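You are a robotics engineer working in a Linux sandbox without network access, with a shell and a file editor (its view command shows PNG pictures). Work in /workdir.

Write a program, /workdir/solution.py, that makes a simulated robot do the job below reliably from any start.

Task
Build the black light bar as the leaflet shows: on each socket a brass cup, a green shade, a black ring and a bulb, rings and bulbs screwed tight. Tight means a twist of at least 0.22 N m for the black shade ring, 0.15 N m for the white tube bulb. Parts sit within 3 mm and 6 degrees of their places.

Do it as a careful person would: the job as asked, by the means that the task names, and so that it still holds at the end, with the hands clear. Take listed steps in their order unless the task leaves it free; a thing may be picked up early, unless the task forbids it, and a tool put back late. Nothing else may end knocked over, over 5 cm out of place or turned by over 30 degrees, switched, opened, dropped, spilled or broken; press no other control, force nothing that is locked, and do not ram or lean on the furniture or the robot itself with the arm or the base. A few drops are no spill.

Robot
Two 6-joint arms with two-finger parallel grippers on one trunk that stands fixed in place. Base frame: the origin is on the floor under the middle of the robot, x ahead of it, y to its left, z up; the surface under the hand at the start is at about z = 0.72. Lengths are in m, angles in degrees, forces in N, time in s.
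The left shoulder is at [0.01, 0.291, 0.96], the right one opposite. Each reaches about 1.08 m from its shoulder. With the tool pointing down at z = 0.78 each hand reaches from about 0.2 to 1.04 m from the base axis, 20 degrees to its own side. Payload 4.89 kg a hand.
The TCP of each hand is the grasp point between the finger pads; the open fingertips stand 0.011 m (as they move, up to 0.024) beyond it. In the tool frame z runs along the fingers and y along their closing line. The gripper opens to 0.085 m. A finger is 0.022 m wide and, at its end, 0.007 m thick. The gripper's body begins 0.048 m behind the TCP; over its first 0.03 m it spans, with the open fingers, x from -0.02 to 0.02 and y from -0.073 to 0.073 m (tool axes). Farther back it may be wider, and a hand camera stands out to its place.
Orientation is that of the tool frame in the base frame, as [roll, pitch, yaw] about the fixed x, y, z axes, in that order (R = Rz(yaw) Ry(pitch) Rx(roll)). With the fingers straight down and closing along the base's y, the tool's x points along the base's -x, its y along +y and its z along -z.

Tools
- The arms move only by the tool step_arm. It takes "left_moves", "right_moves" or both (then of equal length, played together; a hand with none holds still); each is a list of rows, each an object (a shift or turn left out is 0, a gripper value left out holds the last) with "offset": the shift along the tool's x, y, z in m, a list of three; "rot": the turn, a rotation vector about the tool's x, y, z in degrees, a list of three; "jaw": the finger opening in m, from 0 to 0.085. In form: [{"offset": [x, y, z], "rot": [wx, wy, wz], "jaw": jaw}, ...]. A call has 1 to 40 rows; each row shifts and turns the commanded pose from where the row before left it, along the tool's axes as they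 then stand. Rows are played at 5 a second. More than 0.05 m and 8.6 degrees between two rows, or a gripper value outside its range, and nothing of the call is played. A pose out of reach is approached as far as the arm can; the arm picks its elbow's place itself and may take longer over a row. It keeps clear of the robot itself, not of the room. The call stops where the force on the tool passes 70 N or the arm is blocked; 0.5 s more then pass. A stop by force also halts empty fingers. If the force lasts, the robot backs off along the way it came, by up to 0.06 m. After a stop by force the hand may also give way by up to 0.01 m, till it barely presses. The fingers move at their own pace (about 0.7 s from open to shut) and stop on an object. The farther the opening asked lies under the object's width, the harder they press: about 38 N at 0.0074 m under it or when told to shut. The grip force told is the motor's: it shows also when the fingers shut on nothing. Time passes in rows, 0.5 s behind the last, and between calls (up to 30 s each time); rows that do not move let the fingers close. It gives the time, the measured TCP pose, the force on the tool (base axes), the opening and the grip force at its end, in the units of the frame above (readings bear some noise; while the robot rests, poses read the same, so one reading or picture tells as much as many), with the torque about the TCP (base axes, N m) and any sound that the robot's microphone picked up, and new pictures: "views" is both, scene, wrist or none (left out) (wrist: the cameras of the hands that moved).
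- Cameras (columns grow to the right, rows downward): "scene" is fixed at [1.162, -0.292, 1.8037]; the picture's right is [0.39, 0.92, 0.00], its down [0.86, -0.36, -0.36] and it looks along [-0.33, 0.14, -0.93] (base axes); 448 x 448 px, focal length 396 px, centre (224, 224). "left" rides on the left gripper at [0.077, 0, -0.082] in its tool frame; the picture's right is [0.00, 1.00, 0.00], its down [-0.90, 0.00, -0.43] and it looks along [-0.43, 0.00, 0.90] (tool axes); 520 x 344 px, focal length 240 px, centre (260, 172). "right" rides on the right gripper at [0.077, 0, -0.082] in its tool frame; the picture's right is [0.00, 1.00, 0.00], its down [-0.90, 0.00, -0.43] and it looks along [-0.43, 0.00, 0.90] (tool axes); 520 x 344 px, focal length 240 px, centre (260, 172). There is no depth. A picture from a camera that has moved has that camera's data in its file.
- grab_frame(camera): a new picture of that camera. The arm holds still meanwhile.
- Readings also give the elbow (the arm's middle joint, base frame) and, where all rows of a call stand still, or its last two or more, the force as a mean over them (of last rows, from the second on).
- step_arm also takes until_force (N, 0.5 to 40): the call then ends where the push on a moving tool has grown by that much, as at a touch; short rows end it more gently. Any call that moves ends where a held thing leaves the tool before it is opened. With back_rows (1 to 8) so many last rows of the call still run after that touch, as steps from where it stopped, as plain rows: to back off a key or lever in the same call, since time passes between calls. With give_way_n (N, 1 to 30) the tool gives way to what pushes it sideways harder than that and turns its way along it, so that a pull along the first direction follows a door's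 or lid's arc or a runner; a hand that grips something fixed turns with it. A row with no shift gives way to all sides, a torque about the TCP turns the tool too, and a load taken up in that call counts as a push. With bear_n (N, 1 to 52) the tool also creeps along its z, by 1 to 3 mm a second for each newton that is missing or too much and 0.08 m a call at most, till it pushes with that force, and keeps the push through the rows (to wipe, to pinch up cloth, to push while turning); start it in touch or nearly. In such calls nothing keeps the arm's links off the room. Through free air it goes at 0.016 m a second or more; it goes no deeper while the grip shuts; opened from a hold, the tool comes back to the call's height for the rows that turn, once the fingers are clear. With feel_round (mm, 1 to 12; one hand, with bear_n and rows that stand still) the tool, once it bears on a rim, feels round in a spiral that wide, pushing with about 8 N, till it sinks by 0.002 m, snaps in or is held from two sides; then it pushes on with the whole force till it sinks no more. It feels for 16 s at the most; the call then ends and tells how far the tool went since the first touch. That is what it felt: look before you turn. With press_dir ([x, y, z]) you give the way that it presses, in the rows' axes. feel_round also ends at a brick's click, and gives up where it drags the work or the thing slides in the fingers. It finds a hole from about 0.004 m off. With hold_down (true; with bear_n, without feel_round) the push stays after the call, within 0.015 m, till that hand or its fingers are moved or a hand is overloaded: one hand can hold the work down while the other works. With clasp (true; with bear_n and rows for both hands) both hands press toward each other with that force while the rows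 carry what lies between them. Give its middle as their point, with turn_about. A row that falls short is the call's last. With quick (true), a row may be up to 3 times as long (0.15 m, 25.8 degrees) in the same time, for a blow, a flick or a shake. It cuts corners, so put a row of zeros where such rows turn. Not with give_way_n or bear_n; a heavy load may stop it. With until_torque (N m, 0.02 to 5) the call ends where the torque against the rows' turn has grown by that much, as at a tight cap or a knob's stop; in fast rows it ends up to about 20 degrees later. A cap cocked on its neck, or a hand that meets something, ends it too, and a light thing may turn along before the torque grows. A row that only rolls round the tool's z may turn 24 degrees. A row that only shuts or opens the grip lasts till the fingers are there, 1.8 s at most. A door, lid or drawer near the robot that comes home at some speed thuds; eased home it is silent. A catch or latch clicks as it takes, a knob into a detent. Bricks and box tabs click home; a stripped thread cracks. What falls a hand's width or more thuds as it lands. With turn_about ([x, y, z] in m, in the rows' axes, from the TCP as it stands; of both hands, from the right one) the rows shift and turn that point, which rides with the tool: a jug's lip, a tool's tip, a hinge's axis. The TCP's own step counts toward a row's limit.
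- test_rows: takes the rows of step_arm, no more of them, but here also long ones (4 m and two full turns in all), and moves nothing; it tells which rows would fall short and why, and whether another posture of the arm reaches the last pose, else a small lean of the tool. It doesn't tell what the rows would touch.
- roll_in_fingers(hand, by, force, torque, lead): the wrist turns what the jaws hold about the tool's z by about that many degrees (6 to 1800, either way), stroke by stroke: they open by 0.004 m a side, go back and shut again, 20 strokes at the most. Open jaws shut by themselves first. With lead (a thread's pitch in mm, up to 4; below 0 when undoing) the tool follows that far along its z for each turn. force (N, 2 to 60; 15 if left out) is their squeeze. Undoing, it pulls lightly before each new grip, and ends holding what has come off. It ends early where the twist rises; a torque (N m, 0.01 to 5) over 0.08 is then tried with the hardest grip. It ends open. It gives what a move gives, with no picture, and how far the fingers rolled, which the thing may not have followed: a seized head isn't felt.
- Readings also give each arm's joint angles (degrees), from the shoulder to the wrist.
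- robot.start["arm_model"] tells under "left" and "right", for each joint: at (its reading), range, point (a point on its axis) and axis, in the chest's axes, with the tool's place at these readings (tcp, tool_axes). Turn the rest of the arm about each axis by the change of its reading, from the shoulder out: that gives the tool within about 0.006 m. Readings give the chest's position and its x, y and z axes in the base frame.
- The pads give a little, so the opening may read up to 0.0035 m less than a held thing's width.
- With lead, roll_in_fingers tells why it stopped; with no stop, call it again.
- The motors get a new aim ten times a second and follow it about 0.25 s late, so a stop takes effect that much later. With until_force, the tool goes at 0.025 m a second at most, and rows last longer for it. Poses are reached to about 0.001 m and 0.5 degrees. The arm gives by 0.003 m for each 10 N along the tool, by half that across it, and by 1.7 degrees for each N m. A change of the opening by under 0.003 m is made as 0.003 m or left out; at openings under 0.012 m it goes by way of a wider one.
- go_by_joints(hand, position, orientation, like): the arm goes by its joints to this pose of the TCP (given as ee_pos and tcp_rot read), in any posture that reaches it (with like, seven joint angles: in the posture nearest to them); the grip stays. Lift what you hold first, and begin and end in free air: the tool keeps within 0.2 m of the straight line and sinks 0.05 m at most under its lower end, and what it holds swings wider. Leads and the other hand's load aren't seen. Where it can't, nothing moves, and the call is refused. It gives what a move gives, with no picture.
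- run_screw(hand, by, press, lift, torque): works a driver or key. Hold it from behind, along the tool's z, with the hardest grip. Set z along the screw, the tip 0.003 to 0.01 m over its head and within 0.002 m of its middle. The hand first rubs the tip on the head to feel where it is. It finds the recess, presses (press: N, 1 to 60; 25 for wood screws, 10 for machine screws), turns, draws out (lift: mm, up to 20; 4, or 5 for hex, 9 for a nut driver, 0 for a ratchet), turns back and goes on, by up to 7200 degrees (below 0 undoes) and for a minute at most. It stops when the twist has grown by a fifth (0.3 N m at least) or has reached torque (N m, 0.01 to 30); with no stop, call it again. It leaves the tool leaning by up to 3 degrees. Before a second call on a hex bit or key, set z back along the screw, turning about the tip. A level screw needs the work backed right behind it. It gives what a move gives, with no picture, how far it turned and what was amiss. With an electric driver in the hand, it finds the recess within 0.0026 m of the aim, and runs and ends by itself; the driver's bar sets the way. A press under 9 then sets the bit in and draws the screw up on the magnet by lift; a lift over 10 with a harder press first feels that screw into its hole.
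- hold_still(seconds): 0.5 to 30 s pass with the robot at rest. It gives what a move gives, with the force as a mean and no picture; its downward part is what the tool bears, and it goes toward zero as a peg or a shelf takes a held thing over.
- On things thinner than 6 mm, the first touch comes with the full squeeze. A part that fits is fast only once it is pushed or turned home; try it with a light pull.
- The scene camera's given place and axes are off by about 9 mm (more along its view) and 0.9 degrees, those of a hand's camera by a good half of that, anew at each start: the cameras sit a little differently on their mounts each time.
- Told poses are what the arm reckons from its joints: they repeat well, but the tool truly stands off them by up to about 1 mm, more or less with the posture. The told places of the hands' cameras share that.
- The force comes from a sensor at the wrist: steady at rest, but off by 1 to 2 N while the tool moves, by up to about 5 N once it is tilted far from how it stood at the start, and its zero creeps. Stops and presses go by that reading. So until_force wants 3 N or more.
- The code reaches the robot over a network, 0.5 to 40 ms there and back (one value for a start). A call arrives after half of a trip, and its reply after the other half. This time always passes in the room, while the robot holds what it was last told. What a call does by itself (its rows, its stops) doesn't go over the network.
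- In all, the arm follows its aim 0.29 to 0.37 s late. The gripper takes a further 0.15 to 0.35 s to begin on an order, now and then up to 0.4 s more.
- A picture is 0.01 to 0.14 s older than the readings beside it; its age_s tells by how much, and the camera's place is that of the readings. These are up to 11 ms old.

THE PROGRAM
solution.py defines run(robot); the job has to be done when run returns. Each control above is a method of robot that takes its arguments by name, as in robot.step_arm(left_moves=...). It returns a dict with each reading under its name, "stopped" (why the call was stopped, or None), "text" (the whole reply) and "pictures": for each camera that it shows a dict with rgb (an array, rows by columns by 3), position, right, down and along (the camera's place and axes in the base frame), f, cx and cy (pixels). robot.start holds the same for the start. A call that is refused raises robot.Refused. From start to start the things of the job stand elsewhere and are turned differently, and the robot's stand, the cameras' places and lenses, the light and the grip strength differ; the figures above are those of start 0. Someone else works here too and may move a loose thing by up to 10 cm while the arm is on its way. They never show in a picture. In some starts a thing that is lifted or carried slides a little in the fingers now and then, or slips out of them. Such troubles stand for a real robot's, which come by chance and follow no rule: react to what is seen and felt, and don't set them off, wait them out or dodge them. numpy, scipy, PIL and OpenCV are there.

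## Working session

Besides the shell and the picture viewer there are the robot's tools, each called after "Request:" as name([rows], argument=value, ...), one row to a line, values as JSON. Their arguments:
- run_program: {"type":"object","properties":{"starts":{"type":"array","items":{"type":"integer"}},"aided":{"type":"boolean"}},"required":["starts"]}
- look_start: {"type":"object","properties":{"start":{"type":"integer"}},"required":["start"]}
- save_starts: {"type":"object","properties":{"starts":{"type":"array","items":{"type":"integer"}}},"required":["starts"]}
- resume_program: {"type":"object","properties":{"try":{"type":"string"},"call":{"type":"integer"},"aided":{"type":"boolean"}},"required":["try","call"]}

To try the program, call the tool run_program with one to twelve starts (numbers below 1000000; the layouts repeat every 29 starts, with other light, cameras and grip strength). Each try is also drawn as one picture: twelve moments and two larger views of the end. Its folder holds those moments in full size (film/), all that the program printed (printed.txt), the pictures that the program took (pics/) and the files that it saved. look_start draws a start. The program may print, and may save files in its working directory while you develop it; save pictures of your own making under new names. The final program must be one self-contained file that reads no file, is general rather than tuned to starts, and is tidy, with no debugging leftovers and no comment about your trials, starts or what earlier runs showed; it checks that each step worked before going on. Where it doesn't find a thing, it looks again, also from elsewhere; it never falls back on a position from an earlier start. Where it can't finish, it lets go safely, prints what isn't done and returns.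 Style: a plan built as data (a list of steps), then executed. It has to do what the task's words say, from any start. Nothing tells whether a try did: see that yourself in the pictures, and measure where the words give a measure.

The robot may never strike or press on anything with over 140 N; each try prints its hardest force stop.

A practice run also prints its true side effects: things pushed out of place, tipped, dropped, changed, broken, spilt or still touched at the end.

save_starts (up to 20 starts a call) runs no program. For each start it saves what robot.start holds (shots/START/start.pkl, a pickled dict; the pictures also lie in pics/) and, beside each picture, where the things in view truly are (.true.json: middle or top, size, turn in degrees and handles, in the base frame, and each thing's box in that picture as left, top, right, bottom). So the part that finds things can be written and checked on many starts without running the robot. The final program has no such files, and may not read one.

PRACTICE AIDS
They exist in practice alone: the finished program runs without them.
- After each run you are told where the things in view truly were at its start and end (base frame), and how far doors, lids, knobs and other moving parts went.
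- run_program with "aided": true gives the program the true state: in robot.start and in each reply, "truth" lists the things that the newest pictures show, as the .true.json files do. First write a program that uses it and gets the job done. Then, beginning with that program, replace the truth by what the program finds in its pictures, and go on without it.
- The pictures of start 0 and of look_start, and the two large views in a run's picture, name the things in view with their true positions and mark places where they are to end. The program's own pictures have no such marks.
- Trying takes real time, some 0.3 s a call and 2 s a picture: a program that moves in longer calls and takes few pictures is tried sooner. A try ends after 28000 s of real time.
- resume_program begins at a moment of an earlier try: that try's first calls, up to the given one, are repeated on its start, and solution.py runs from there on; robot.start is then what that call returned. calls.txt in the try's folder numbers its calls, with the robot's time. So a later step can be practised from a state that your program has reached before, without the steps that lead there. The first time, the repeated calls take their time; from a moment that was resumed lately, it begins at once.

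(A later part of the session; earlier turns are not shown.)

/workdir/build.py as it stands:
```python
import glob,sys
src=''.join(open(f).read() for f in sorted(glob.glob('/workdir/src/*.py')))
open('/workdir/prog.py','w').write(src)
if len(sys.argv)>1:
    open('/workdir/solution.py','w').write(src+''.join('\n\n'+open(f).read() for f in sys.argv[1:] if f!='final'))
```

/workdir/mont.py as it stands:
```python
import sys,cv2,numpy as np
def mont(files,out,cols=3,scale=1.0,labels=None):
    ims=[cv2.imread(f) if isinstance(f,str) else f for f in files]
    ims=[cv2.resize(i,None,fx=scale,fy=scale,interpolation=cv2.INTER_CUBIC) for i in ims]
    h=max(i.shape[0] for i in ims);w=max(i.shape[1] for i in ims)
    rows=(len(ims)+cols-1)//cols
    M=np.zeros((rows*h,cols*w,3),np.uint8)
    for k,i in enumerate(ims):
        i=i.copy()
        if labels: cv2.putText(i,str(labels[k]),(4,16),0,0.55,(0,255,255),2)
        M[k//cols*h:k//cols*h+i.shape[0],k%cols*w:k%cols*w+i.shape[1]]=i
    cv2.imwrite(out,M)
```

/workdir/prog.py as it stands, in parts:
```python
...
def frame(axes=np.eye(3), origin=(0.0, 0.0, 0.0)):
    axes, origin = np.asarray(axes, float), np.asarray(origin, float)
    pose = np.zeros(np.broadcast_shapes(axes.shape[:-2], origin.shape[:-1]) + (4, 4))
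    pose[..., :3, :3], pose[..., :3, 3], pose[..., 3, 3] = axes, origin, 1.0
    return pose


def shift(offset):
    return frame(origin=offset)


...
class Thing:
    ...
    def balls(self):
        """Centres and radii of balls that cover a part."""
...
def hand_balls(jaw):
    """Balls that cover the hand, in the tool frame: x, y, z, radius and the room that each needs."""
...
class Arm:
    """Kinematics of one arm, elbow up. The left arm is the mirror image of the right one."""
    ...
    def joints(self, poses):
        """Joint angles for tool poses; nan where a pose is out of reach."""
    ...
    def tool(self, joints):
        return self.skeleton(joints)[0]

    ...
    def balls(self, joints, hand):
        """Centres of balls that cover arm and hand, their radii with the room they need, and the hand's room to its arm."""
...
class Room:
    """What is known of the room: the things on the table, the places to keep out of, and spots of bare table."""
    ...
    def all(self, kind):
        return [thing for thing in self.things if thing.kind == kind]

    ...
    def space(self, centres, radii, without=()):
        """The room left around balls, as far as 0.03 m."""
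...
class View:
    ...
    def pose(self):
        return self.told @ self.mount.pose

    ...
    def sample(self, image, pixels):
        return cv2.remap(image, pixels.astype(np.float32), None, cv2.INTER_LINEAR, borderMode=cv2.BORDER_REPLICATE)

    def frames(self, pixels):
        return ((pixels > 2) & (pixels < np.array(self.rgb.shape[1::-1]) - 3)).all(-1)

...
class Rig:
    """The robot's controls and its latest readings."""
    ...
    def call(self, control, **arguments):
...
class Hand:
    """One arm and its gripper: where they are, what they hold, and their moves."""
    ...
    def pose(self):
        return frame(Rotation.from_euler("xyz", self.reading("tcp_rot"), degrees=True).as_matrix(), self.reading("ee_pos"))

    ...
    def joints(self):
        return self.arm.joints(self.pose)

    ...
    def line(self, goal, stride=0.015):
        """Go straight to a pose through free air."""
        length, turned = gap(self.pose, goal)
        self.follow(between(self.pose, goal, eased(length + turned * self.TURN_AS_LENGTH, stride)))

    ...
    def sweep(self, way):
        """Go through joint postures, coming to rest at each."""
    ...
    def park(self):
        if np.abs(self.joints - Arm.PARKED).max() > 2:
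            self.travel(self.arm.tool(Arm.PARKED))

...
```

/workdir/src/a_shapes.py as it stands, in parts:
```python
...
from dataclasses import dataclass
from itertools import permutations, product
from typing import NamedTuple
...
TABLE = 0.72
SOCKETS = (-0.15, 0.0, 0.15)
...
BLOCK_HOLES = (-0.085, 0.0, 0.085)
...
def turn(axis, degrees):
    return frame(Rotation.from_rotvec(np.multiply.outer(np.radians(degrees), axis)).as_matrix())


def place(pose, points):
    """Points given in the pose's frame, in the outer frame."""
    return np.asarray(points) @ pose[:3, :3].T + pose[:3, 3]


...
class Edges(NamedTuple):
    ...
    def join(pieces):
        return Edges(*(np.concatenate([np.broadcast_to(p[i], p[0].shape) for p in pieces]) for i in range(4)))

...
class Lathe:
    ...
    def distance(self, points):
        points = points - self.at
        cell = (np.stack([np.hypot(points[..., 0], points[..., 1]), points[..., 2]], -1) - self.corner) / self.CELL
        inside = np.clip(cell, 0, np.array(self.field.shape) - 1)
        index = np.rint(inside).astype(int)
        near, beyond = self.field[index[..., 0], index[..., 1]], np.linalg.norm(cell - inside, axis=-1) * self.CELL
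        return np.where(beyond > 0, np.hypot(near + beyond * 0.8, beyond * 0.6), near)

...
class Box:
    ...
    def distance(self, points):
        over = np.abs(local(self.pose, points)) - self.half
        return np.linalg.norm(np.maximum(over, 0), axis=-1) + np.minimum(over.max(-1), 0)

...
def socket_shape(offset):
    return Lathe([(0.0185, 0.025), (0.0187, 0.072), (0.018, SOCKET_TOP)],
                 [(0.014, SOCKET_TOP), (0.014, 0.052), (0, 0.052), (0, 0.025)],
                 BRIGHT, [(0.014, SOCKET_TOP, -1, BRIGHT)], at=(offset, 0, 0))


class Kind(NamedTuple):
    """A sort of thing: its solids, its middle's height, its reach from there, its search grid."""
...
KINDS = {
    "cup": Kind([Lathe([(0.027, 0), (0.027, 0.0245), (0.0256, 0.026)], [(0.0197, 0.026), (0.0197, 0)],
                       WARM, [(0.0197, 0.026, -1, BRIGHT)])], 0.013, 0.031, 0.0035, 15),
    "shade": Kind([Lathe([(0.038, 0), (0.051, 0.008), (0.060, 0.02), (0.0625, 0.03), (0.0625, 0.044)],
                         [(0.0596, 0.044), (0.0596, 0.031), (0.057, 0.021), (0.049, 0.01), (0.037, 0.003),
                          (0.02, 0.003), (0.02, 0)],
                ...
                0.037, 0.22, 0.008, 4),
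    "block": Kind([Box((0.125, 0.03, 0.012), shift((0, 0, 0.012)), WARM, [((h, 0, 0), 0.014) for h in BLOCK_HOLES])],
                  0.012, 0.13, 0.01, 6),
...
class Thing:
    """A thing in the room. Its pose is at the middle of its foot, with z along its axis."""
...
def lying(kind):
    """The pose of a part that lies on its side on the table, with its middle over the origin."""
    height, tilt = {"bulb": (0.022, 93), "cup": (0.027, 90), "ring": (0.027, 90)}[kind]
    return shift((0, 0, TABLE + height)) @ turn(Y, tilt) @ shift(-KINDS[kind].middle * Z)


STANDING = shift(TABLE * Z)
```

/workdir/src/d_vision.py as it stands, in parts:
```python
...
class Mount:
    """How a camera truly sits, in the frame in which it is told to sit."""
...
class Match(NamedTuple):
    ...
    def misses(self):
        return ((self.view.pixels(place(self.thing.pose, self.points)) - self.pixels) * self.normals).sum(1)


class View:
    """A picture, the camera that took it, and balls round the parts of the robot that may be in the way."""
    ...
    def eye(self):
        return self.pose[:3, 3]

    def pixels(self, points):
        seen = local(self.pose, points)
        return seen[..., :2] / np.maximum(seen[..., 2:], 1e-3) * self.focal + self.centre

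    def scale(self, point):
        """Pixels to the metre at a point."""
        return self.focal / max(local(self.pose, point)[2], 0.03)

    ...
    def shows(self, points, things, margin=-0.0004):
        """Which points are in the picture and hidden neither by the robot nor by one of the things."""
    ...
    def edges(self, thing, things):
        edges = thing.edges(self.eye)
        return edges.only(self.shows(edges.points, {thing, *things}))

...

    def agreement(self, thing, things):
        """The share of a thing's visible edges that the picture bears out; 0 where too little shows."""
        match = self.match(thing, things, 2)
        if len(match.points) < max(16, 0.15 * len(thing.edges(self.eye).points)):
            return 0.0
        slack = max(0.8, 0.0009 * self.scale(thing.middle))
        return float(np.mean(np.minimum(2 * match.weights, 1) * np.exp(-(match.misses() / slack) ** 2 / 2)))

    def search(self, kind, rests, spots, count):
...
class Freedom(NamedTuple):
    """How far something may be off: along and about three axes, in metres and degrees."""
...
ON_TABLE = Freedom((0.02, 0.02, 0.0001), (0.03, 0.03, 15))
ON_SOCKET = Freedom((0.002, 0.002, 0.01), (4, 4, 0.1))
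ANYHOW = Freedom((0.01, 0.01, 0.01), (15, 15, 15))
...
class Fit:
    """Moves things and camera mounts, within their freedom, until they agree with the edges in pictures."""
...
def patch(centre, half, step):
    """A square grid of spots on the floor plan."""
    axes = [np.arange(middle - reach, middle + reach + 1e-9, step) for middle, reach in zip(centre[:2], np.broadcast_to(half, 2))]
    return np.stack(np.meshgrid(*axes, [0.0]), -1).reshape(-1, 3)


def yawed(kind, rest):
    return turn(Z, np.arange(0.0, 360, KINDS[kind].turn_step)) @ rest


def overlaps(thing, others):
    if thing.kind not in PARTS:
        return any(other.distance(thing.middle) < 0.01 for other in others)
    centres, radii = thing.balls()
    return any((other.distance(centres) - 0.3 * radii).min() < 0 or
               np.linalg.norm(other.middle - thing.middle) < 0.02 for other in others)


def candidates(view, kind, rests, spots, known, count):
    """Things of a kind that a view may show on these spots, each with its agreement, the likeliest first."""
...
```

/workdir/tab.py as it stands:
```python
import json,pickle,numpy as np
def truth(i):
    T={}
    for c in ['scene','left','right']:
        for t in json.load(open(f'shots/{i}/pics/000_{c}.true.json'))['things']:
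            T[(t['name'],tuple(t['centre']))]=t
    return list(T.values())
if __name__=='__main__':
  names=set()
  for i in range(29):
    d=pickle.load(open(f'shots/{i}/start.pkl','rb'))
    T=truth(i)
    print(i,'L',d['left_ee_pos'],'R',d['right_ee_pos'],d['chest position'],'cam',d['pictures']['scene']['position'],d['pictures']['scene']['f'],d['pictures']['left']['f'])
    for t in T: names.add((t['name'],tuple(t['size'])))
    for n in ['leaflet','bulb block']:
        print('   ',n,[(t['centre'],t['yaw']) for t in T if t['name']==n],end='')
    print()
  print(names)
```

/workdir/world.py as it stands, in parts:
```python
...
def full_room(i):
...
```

```bash
cd /workdir && mkdir -p hooks data && cat > t1.py <<'EOF'
from world import *
for i in range(29):
    room=full_room(i);d=pickle.load(open(f'shots/{i}/start.pkl','rb'));o=[]
    for a in room.arms:
        p=frame(Rotation.from_euler('xyz',d[a.side+'_tcp_rot'],degrees=True).as_matrix(),d[a.side+'_ee_pos'])
        up=shift(max(1.08-p[2,3],0)*Z)@p
        way=np.linspace(a.joints(up),a.PARKED,30)
        c,r,own=a.balls(way,hand_balls(.085))
        o.append((p[:3,3].round(2),np.round(d[a.side+'_tcp_rot']),round(a.tool(way)[:,2,3].min(),3),round(room.space(c,r).min(),3),round(abs(c[...,1]).max(),2)))
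    print(i,*o)
EOF
python3 t1.py | sed 's/np.float64//g;s/array//g' | cut -c1-200
cat > hooks/park.py <<'EOF'
import pickle
def run(robot):
    rig=Rig(robot);st=robot.start
    arms=[Arm(s,np.array(st['arm_model'][s]['point'][0])+st['chest position']) for s in ('left','right')]
    room=Room(arms);hands=[Hand(rig,room,a) for a in arms]
    for h in hands:
        h.line(shift(max(1.08-h.pose[2,3],0)*Z)@h.pose)
        h.sweep([h.joints,Arm.PARKED])
    out={'pics':{},'truth':[]}
    for c in ('scene','left','right'):
        r=rig.call('grab_frame',camera=c);out['pics'][c]=r['pictures'][c];out['truth']+=r['truth']
    out['readings']={k:v for k,v in rig.readings.items() if k not in('pictures','truth')}
    pickle.dump(out,open('park.pkl','wb'))
    print([np.round(h.joints-Arm.PARKED,1) for h in hands])
EOF
python3 build.py hooks/park.py
```

```text
0 (([0.55, 0.08, 1.  ]), ([-180.,    0., -180.]), (1.08), (0.03), (0.53)) (([ 0.47, -0.43,  1.06]), ([-180.,    0.,  180.]), (1.08), (0.03), (0.53))
1 (([0.56, 0.  , 1.05]), ([-180.,    0.,  180.]), (1.08), (0.03), (0.53)) (([ 0.53, -0.45,  0.98]), ([180.,   0., 180.]), (1.08), (0.03), (0.55))
2 (([0.56, 0.07, 1.07]), ([180.,   0., 180.]), (1.08), (0.03), (0.53)) (([ 0.45, -0.39,  1.03]), ([-180.,    0., -180.]), (1.08), (0.03), (0.53))
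3 (([0.67, 0.09, 0.99]), ([180.,   0., 180.]), (1.079), (0.03), (0.53)) (([ 0.64, -0.39,  1.01]), ([-180.,    0.,  180.]), (1.079), (0.03), (0.55))
4 (([ 0.56, -0.  ,  0.98]), ([-180.,    0., -180.]), (1.08), (0.03), (0.53)) (([ 0.48, -0.46,  1.  ]), ([ 180.,    0., -180.]), (1.08), (0.03), (0.55))
5 (([0.55, 0.1 , 1.01]), ([-180.,    0.,  180.]), (1.08), (0.03), (0.53)) (([ 0.55, -0.34,  1.05]), ([180.,   0., 180.]), (1.08), (0.03), (0.53))
6 (([0.5 , 0.42, 0.98]), ([ 180.,    0., -180.]), (1.08), (0.03), (0.53)) (([ 0.59, -0.07,  1.  ]), ([-180.,    0., -180.]), (1.08), (0.03), (0.53))
7 (([0.62, 0.13, 1.03]), ([180.,   0., 180.]), (1.08), (0.03), (0.53)) (([ 0.42, -0.37,  1.  ]), ([ 180.,    0., -180.]), (1.08), (0.03), (0.53))
8 (([0.61, 0.13, 0.99]), ([-180.,    0.,  180.]), (1.08), (0.03), (0.53)) (([ 0.51, -0.36,  1.04]), ([180.,   0., 180.]), (1.08), (0.03), (0.53))
9 (([0.55, 0.08, 1.04]), ([180.,   0., 180.]), (1.08), (0.03), (0.53)) (([ 0.55, -0.47,  1.06]), ([-180.,    0.,  180.]), (1.08), (0.016), (0.57))
10 (([0.55, 0.09, 0.98]), ([-180.,    0., -180.]), (1.079), (0.03), (0.53)) (([ 0.48, -0.38,  1.  ]), ([180.,   0., 180.]), (1.079), (0.03), (0.53))
11 (([0.49, 0.44, 1.06]), ([-180.,    0., -180.]), (1.08), (0.03), (0.54)) (([ 0.56, -0.01,  1.02]), ([180.,   0., 180.]), (1.08), (0.03), (0.53))
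12 (([0.59, 0.47, 1.07]), ([-180.,   -0.,  180.]), (1.079), (0.012), (0.58)) (([ 0.55, -0.1 ,  1.02]), ([180.,   0., 180.]), (1.079), (0.03), (0.53))
13 (([ 0.61, -0.03,  0.99]), ([180.,   0., 180.]), (1.08), (0.03), (0.53)) (([ 0.4 , -0.39,  0.99]), ([-180.,    0., -180.]), (1.08), (0.03), (0.53))
14 (([0.64, 0.05, 1.  ]), ([-180.,    0., -180.]), (1.079), (0.03), (0.53)) (([ 0.59, -0.5 ,  1.07]), ([-180.,    0.,  180.]), (1.079), (-0.011), (0.6))
15 (([0.64, 0.09, 0.99]), ([ 180.,    0., -180.]), (1.08), (0.03), (0.53)) (([ 0.54, -0.46,  1.05]), ([-180.,    0., -180.]), (1.08), (0.027), (0.56))
16 (([0.56, 0.02, 1.02]), ([180.,   0., 180.]), (1.08), (0.03), (0.53)) (([ 0.61, -0.45,  0.97]), ([-180.,    0.,  180.]), (1.08), (0.024), (0.56))
17 (([0.54, 0.15, 1.04]), ([180.,   0., 180.]), (1.08), (0.03), (0.53)) (([ 0.5 , -0.36,  1.01]), ([-180.,    0., -180.]), (1.08), (0.03), (0.53))
18 (([0.55, 0.1 , 1.04]), ([-180.,    0.,  180.]), (1.079), (0.03), (0.53)) (([ 0.55, -0.48,  0.98]), ([180.,   0., 180.]), (1.079), (0.03), (0.58))
19 (([0.5 , 0.47, 1.02]), ([ 180.,   -0., -180.]), (1.08), (0.026), (0.56)) (([ 0.55, -0.1 ,  1.03]), ([-180.,    0.,  180.]), (1.08), (0.03), (0.53))
20 (([0.6 , 0.07, 1.  ]), ([-180.,   -0.,  180.]), (1.079), (0.03), (0.53)) (([ 0.49, -0.28,  1.07]), ([ 180.,   -0., -180.]), (1.079), (0.03), (0.53))
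21 (([0.55, 0.11, 1.05]), ([ 180.,    0., -180.]), (1.08), (0.03), (0.53)) (([ 0.54, -0.45,  1.06]), ([ 180.,    0., -180.]), (1.08), (0.03), (0.55))
22 (([ 0.56, -0.  ,  1.  ]), ([180.,   0., 180.]), (1.079), (0.03), (0.53)) (([ 0.52, -0.49,  1.07]), ([-180.,    0., -180.]), (1.079), (0.03), (0.58))
23 (([0.54, 0.15, 1.02]), ([-180.,    0.,  180.]), (1.079), (0.03), (0.53)) (([ 0.6 , -0.36,  1.02]), ([-180.,    0., -180.]), (1.079), (0.03), (0.53))
24 (([0.55, 0.11, 0.98]), ([180.,   0., 180.]), (1.079), (0.03), (0.53)) (([ 0.6 , -0.46,  1.06]), ([-180.,    0.,  180.]), (1.079), (0.022), (0.57))
25 (([0.65, 0.03, 1.  ]), ([ 180.,    0., -180.]), (1.08), (0.03), (0.53)) (([ 0.54, -0.52,  1.05]), ([ 180.,    0., -180.]), (1.08), (0.03), (0.61))
26 (([0.66, 0.  , 0.97]), ([180.,   0., 180.]), (1.08), (0.03), (0.53)) (([ 0.42, -0.5 ,  1.03]), ([-180.,    0., -180.]), (1.08), (0.03), (0.56))
27 (([0.59, 0.39, 1.01]), ([-180.,    0., -180.]), (1.079), (0.03), (0.54)) (([ 0.56, -0.04,  0.98]), ([-180.,    0.,  180.]), (1.079), (0.03), (0.53))
28 (([ 0.56, -0.02,  1.  ]), ([-180.,    0., -180.]), (1.08), (0.03), (0.53)) (([ 0.43, -0.5 ,  0.98]), ([-180.,    0., -180.]), (1.08), (0.03), (0.57))
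```

Request:
run_program(starts=[14], aided=true)

```text
start 14: the program ran to its end; ended at 13 s after 7 calls; force stops 0; side effects: none; picture: runs/015_start14/film.png
truly, at the start (base frame, m): brass socket cup middle [0.685, -0.433, 0.733], turned 81.0 degrees; green enamel shade middle [0.634, -0.272, 0.742], turned 95.0 degrees; brass socket cup middle [0.844, -0.528, 0.733], turned -136.0 degrees; green enamel shade middle [0.657, -0.114, 0.742], turned 101.0 degrees; brass socket cup middle [0.878, -0.41, 0.733], turned 157.0 degrees; green enamel shade middle [0.649, 0.05, 0.742], turned 92.0 degrees; black shade ring middle [0.548, -0.522, 0.728], turned 114.0 degrees; white tube bulb middle [0.552, 0.253, 0.742], turned 97.0 degrees; black shade ring middle [0.77, -0.432, 0.728], turned -103.0 degrees; white tube bulb middle [0.892, 0.191, 0.742], turned 140.0 degrees; black shade ring middle [0.897, -0.19, 0.728], turned -3.0 degrees; white tube bulb middle [0.705, 0.331, 0.742], turned 77.0 degrees; bulb block middle [0.73, 0.19, 0.732], turned 90.0 degrees; leaflet middle [0.438, -0.092, 0.853], turned 94.0 degrees; black light bar middle [0.8, -0.11, 0.757], turned 90.0 degrees
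truly, at the end (base frame, m): brass socket cup middle [0.685, -0.433, 0.733], turned 81.0 degrees; green enamel shade middle [0.634, -0.272, 0.742], turned 95.0 degrees; brass socket cup middle [0.844, -0.528, 0.733], turned -136.0 degrees; green enamel shade middle [0.657, -0.114, 0.742], turned 101.0 degrees; brass socket cup middle [0.878, -0.41, 0.733], turned 157.0 degrees; green enamel shade middle [0.649, 0.05, 0.742], turned 92.0 degrees; black shade ring middle [0.548, -0.522, 0.728], turned 114.0 degrees; white tube bulb middle [0.552, 0.253, 0.742], turned 97.0 degrees; black shade ring middle [0.77, -0.432, 0.728], turned -103.0 degrees; white tube bulb middle [0.892, 0.191, 0.742], turned 140.0 degrees; black shade ring middle [0.897, -0.19, 0.728], turned -3.0 degrees; white tube bulb middle [0.705, 0.331, 0.742], turned 77.0 degrees; walnut cup peg middle [0.616, 0.46, 0.759], turned 90.0 degrees; walnut cup peg middle [0.616, 0.515, 0.759], turned 90.0 degrees; walnut cup peg middle [0.616, 0.57, 0.759], turned 90.0 degrees; walnut cup peg middle [0.664, 0.46, 0.759], turned 90.0 degrees
[array([ 0.1,  0.1, -0.1,  0. ,  0. ,  0.1]), array([-0.1, -0.1,  0. , -0. , -0. ,  0. ])]
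```

```bash
cd /workdir && python3 - <<'EOF'
s=open('src/a_shapes.py').read()
s=s.replace('''    "block": Kind(''','''    "socket": Kind([socket_shape(0)], 0.05, 0.032, 0.0035, 360),
    "block": Kind(''')
open('src/a_shapes.py','w').write(s)
EOF
cat > src/f_survey.py <<'EOF'


# ---------------------------------------------------------------- finding the things

SEEN = 0.5                                  # the agreement from which a thing counts as seen
WORK_AREA = (0.7, 0.0), (0.45, 0.8)         # middle and half size of the floor plan that the arms can reach


def find_bar(view, spots):
    """The bar is where three sockets stand in a row."""
    sockets = [thing.pose[:3, 3] for _, thing in candidates(view, "socket", [STANDING], spots, [], 14)]
    found = []
    for (first, a), (last, b) in combinations(enumerate(sockets), 2):
        steps = np.linalg.norm(b - a) / (SOCKETS[1] - SOCKETS[0])
        middles = [(a + b) / 2] if abs(steps - 2) < 0.15 else [a, b] if abs(steps - 1) < 0.08 else []
        for middle in middles:
            bar = Thing("bar", shift(middle) @ turn(Z, np.degrees(np.arctan2(*(b - a)[1::-1]))))
            Fit({bar: ROUGHLY}).run([(view, bar)], [], 0.006)
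            found.append((view.agreement(bar, [], whole=True), bar))
    return max(found, key=lambda pair: pair[0], default=(0.0, None))


def resting_poses(kind, room):
    """How a thing may stand or lie on the table."""
    if kind in ("block", "leaflet"):
        return yawed(kind, STANDING)[:360 // KINDS[kind].turn_step // (2 if kind == "block" else 1)]
    return yawed(kind, lying(kind)) if kind == "bulb" else [STANDING]


def find_more(view, kind, known, centre, half, count):
    """Up to count things of a kind that a view shows in an area and that are not known yet, with their agreement."""
    spots = patch(centre, half, KINDS[kind].grid)
    for thing in known:
        spots = spots[thing.distance(spots + (TABLE + 0.012) * Z) > 0.008]
    found = candidates(view, kind, resting_poses(kind, None), spots, known, 2 * count + 4)
    if kind == "bulb":
        for block, hole in product([thing for thing in known if thing.kind == "block"], BLOCK_HOLES):
            bulb = Thing(kind, block.pose @ shift((hole, 0, 0.004)))
            Fit({bulb: IN_BLOCK}).run([(view, bulb)], known, 0.005)
            found.append((view.agreement(bulb, known), bulb))
    kept = []
    for agreement, thing in sorted(found, key=lambda pair: -pair[0]):
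        if len(kept) < count and not overlaps(thing, [other for _, other in kept]):
            kept.append((agreement, thing))
    return kept
EOF
python3 - <<'EOF'
s=open('/workdir/src/a_shapes.py').read()
s=s.replace("import permutations, product","import combinations, permutations, product")
open('/workdir/src/a_shapes.py','w').write(s)
s=open('/workdir/src/d_vision.py').read()
s=s.replace('''ON_SOCKET =''','''ROUGHLY = Freedom((0.02, 0.02, 0.02), (0.03, 0.03, 15))
IN_BLOCK = Freedom((0.003, 0.003, 0.0001), (1, 1, 0.1))
ON_SOCKET =''')
s=s.replace('''    def agreement(self, thing, things):
        """The share of a thing's visible edges that the picture bears out; 0 where too little shows."""
        match = self.match(thing, things, 2)
        if len(match.points) < max(16, 0.15 * len(thing.edges(self.eye).points)):
            return 0.0
        slack = max(0.8, 0.0009 * self.scale(thing.middle))
        return float(np.mean(np.minimum(2 * match.weights, 1) * np.exp(-(match.misses() / slack) ** 2 / 2)))
''','''    def agreement(self, thing, things, whole=False):
        """The share of a thing's visible edges that the picture bears out; less where few of them are visible."""
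        match = self.match(thing, things, 2)
        slack = max(0.8, 0.0009 * self.scale(thing.middle))
        borne = np.minimum(2 * match.weights, 1) * np.exp(-(match.misses() / slack) ** 2 / 2)
        return float(borne.sum() / max(len(borne), (0.8 if whole else 0.25) * len(thing.edges(self.eye).points)))
''')
open('/workdir/src/d_vision.py','w').write(s)
EOF
cat >> world.py <<'EOF'
def draw(view,things,scale=2,known=None):
    im=cv2.resize(np.clip(view.rgb,0,255).astype(np.uint8)[...,::-1],None,fx=scale,fy=scale,interpolation=cv2.INTER_CUBIC).copy()
    for t in things:
        m=view.match(t,things if known is None else known,2)
        good=(m.weights>.3)&(abs(m.misses())<1)
        for p,g in zip((view.pixels(place(t.pose,m.points))+.5)*scale,good):
            x,y=int(p[0]),int(p[1]);im[max(y-scale//3,0):y+1+scale//3,max(x-scale//3,0):x+1+scale//3]=(0,255,0) if g else (0,0,255)
    return im
def arm_shields(room,d):
    cs,rs=[],[]
    for a in room.arms:
        p=frame(Rotation.from_euler('xyz',d[a.side+'_tcp_rot'],degrees=True).as_matrix(),d[a.side+'_ee_pos'])
        c,r,_=a.balls(a.joints(p),hand_balls(.085));cs.append(c);rs.append(r)
    return np.concatenate(cs),np.concatenate(rs)
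EOF
cat > t2.py <<'EOF'
from world import *
import sys,time
from mont import mont
ims=[]
for i in map(int,sys.argv[1:]):
    room=full_room(i);d=pickle.load(open(f'shots/{i}/start.pkl','rb'))
    v=View(d['pictures']['scene'],Mount(np.eye(4)),arm_shields(room,d));t0=time.time()
    a,bar=find_bar(v,patch(*WORK_AREA,.0035))
    err=lambda t:min(np.linalg.norm((t.middle-o.middle)[:2]) for o in room.all(t.kind))*1000
    o=f'{i} bar {a:.2f}({err(bar):.0f}) z{bar.pose[2,3]:.3f} {time.time()-t0:.1f}s'
    known=[bar]
    for kind,n in (('leaflet',1),('block',1),('shade',3),('bulb',3),('cup',3),('ring',3)):
        t0=time.time();f=find_more(v,kind,known,*WORK_AREA,n+1)
        o+=f' | {kind} '+' '.join(f'{a:.2f}({err(t):.0f})' for a,t in f)+f' {time.time()-t0:.1f}s'
        known+=[t for a,t in f[:n]]
    print(o,flush=True);cv2.imwrite(f'v/det{i}.png',draw(v,known))
EOF
python3 build.py; export OMP_NUM_THREADS=1; python3 t2.py 0 1 && python3 -c "
from mont import *
mont(['v/det0.png','v/det1.png'],'v/a.png',2)"
```

```text
0 bar 0.86(4) z0.736 2.2s | leaflet 0.58(11) 0.34(562) 2.6s | block 0.82(6) 0.28(338) 2.9s | shade 0.77(7) 0.74(7) 0.70(7) 0.41(553) 0.7s | bulb 0.81(5) 0.79(7) 0.77(512) 0.71(5) 3.4s | cup 0.84(8) 0.83(9) 0.78(10) 0.41(92) 1.0s | ring 0.86(8) 0.72(9) 0.65(14) 0.54(948) 1.0s
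1 bar 0.87(19) z0.725 1.5s | leaflet 0.81(131) 0.79(20) 1.9s | block 0.71(18) 0.27(169) 2.0s | shade 0.82(20) 0.80(21) 0.78(20) 0.40(140) 0.6s | bulb 0.97(17) 0.75(18) 0.75(20) 0.70(468) 3.0s | cup 0.92(19) 0.85(24) 0.84(23) 0.47(146) 0.9s | ring 0.91(24) 0.58(27) 0.53(767) 0.49(487) 0.9s
```

View /workdir/v/a.png

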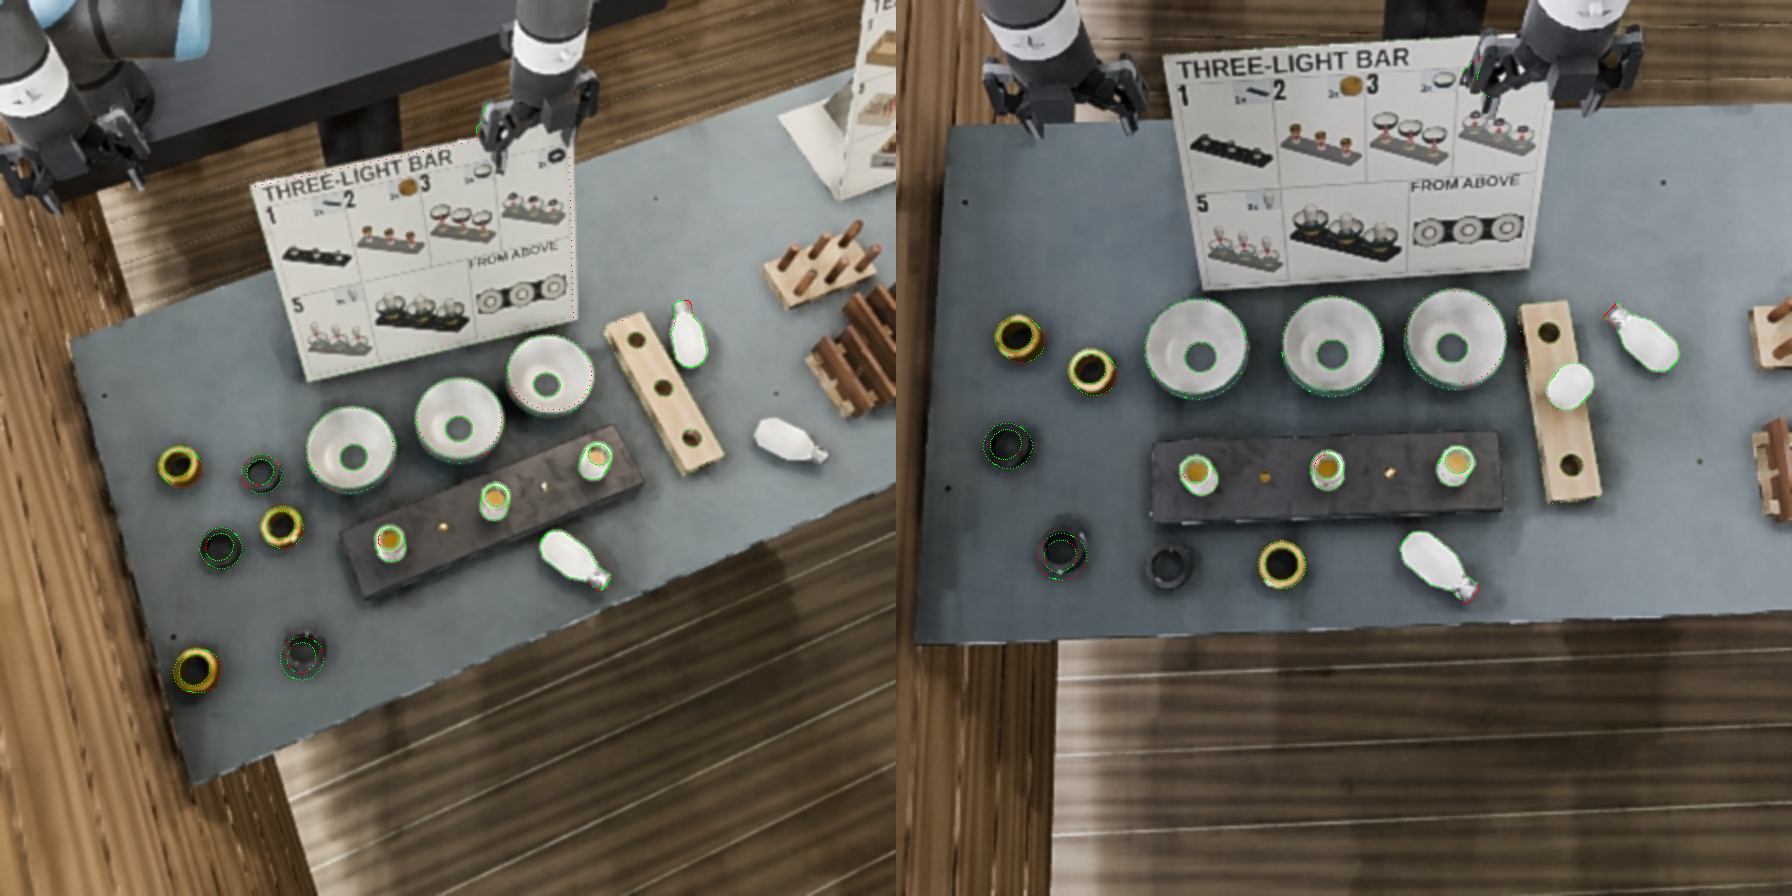

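```bash
cd /workdir && cat > t3.py <<'EOF'
from world import *
from mont import mont
ims=[]
for i in (0,1,2,6,8,11,12,14):
    room=full_room(i);d=pickle.load(open(f'shots/{i}/start.pkl','rb'))
    pics=[d['pictures']['scene']]
    if i==14: pics=list(pickle.load(open('runs/015_start14/park.pkl','rb'))['pics'].values())
    for p in pics:
        v=View(p,Mount(np.eye(4)),arm_shields(room,d))
        g=np.stack(np.meshgrid(np.arange(-1,1,.01),np.arange(-.7,.7,.01),[0.]),-1)[:,:,0]
        P=place(room.bar.pose,g);px=v.pixels(P)
        c=np.log(v.sample(cv2.GaussianBlur(v.rgb,(0,0),1.2),px)+8)
        dist=room.bar.distance(P+.01*Z);ref=np.median(c[(dist>.02)&(dist<.12)&v.frames(px)],0)
        dc=c-ref;b=dc.mean(2);ch=np.linalg.norm(dc-b[...,None],axis=2)
        im=np.stack([np.clip(ch/.15,0,1)*255,np.clip(ch/.15,0,1)*255,np.clip(abs(b)/1.0,0,1)*255],-1).astype(np.uint8)*v.frames(px)[...,None]
        ims+=[v.sample(v.rgb,px).astype(np.uint8)[...,::-1]*v.frames(px)[...,None],im]
mont(ims,'v/a.png',4,2)
EOF
python3 t3.py
```

```text
(no output)
```

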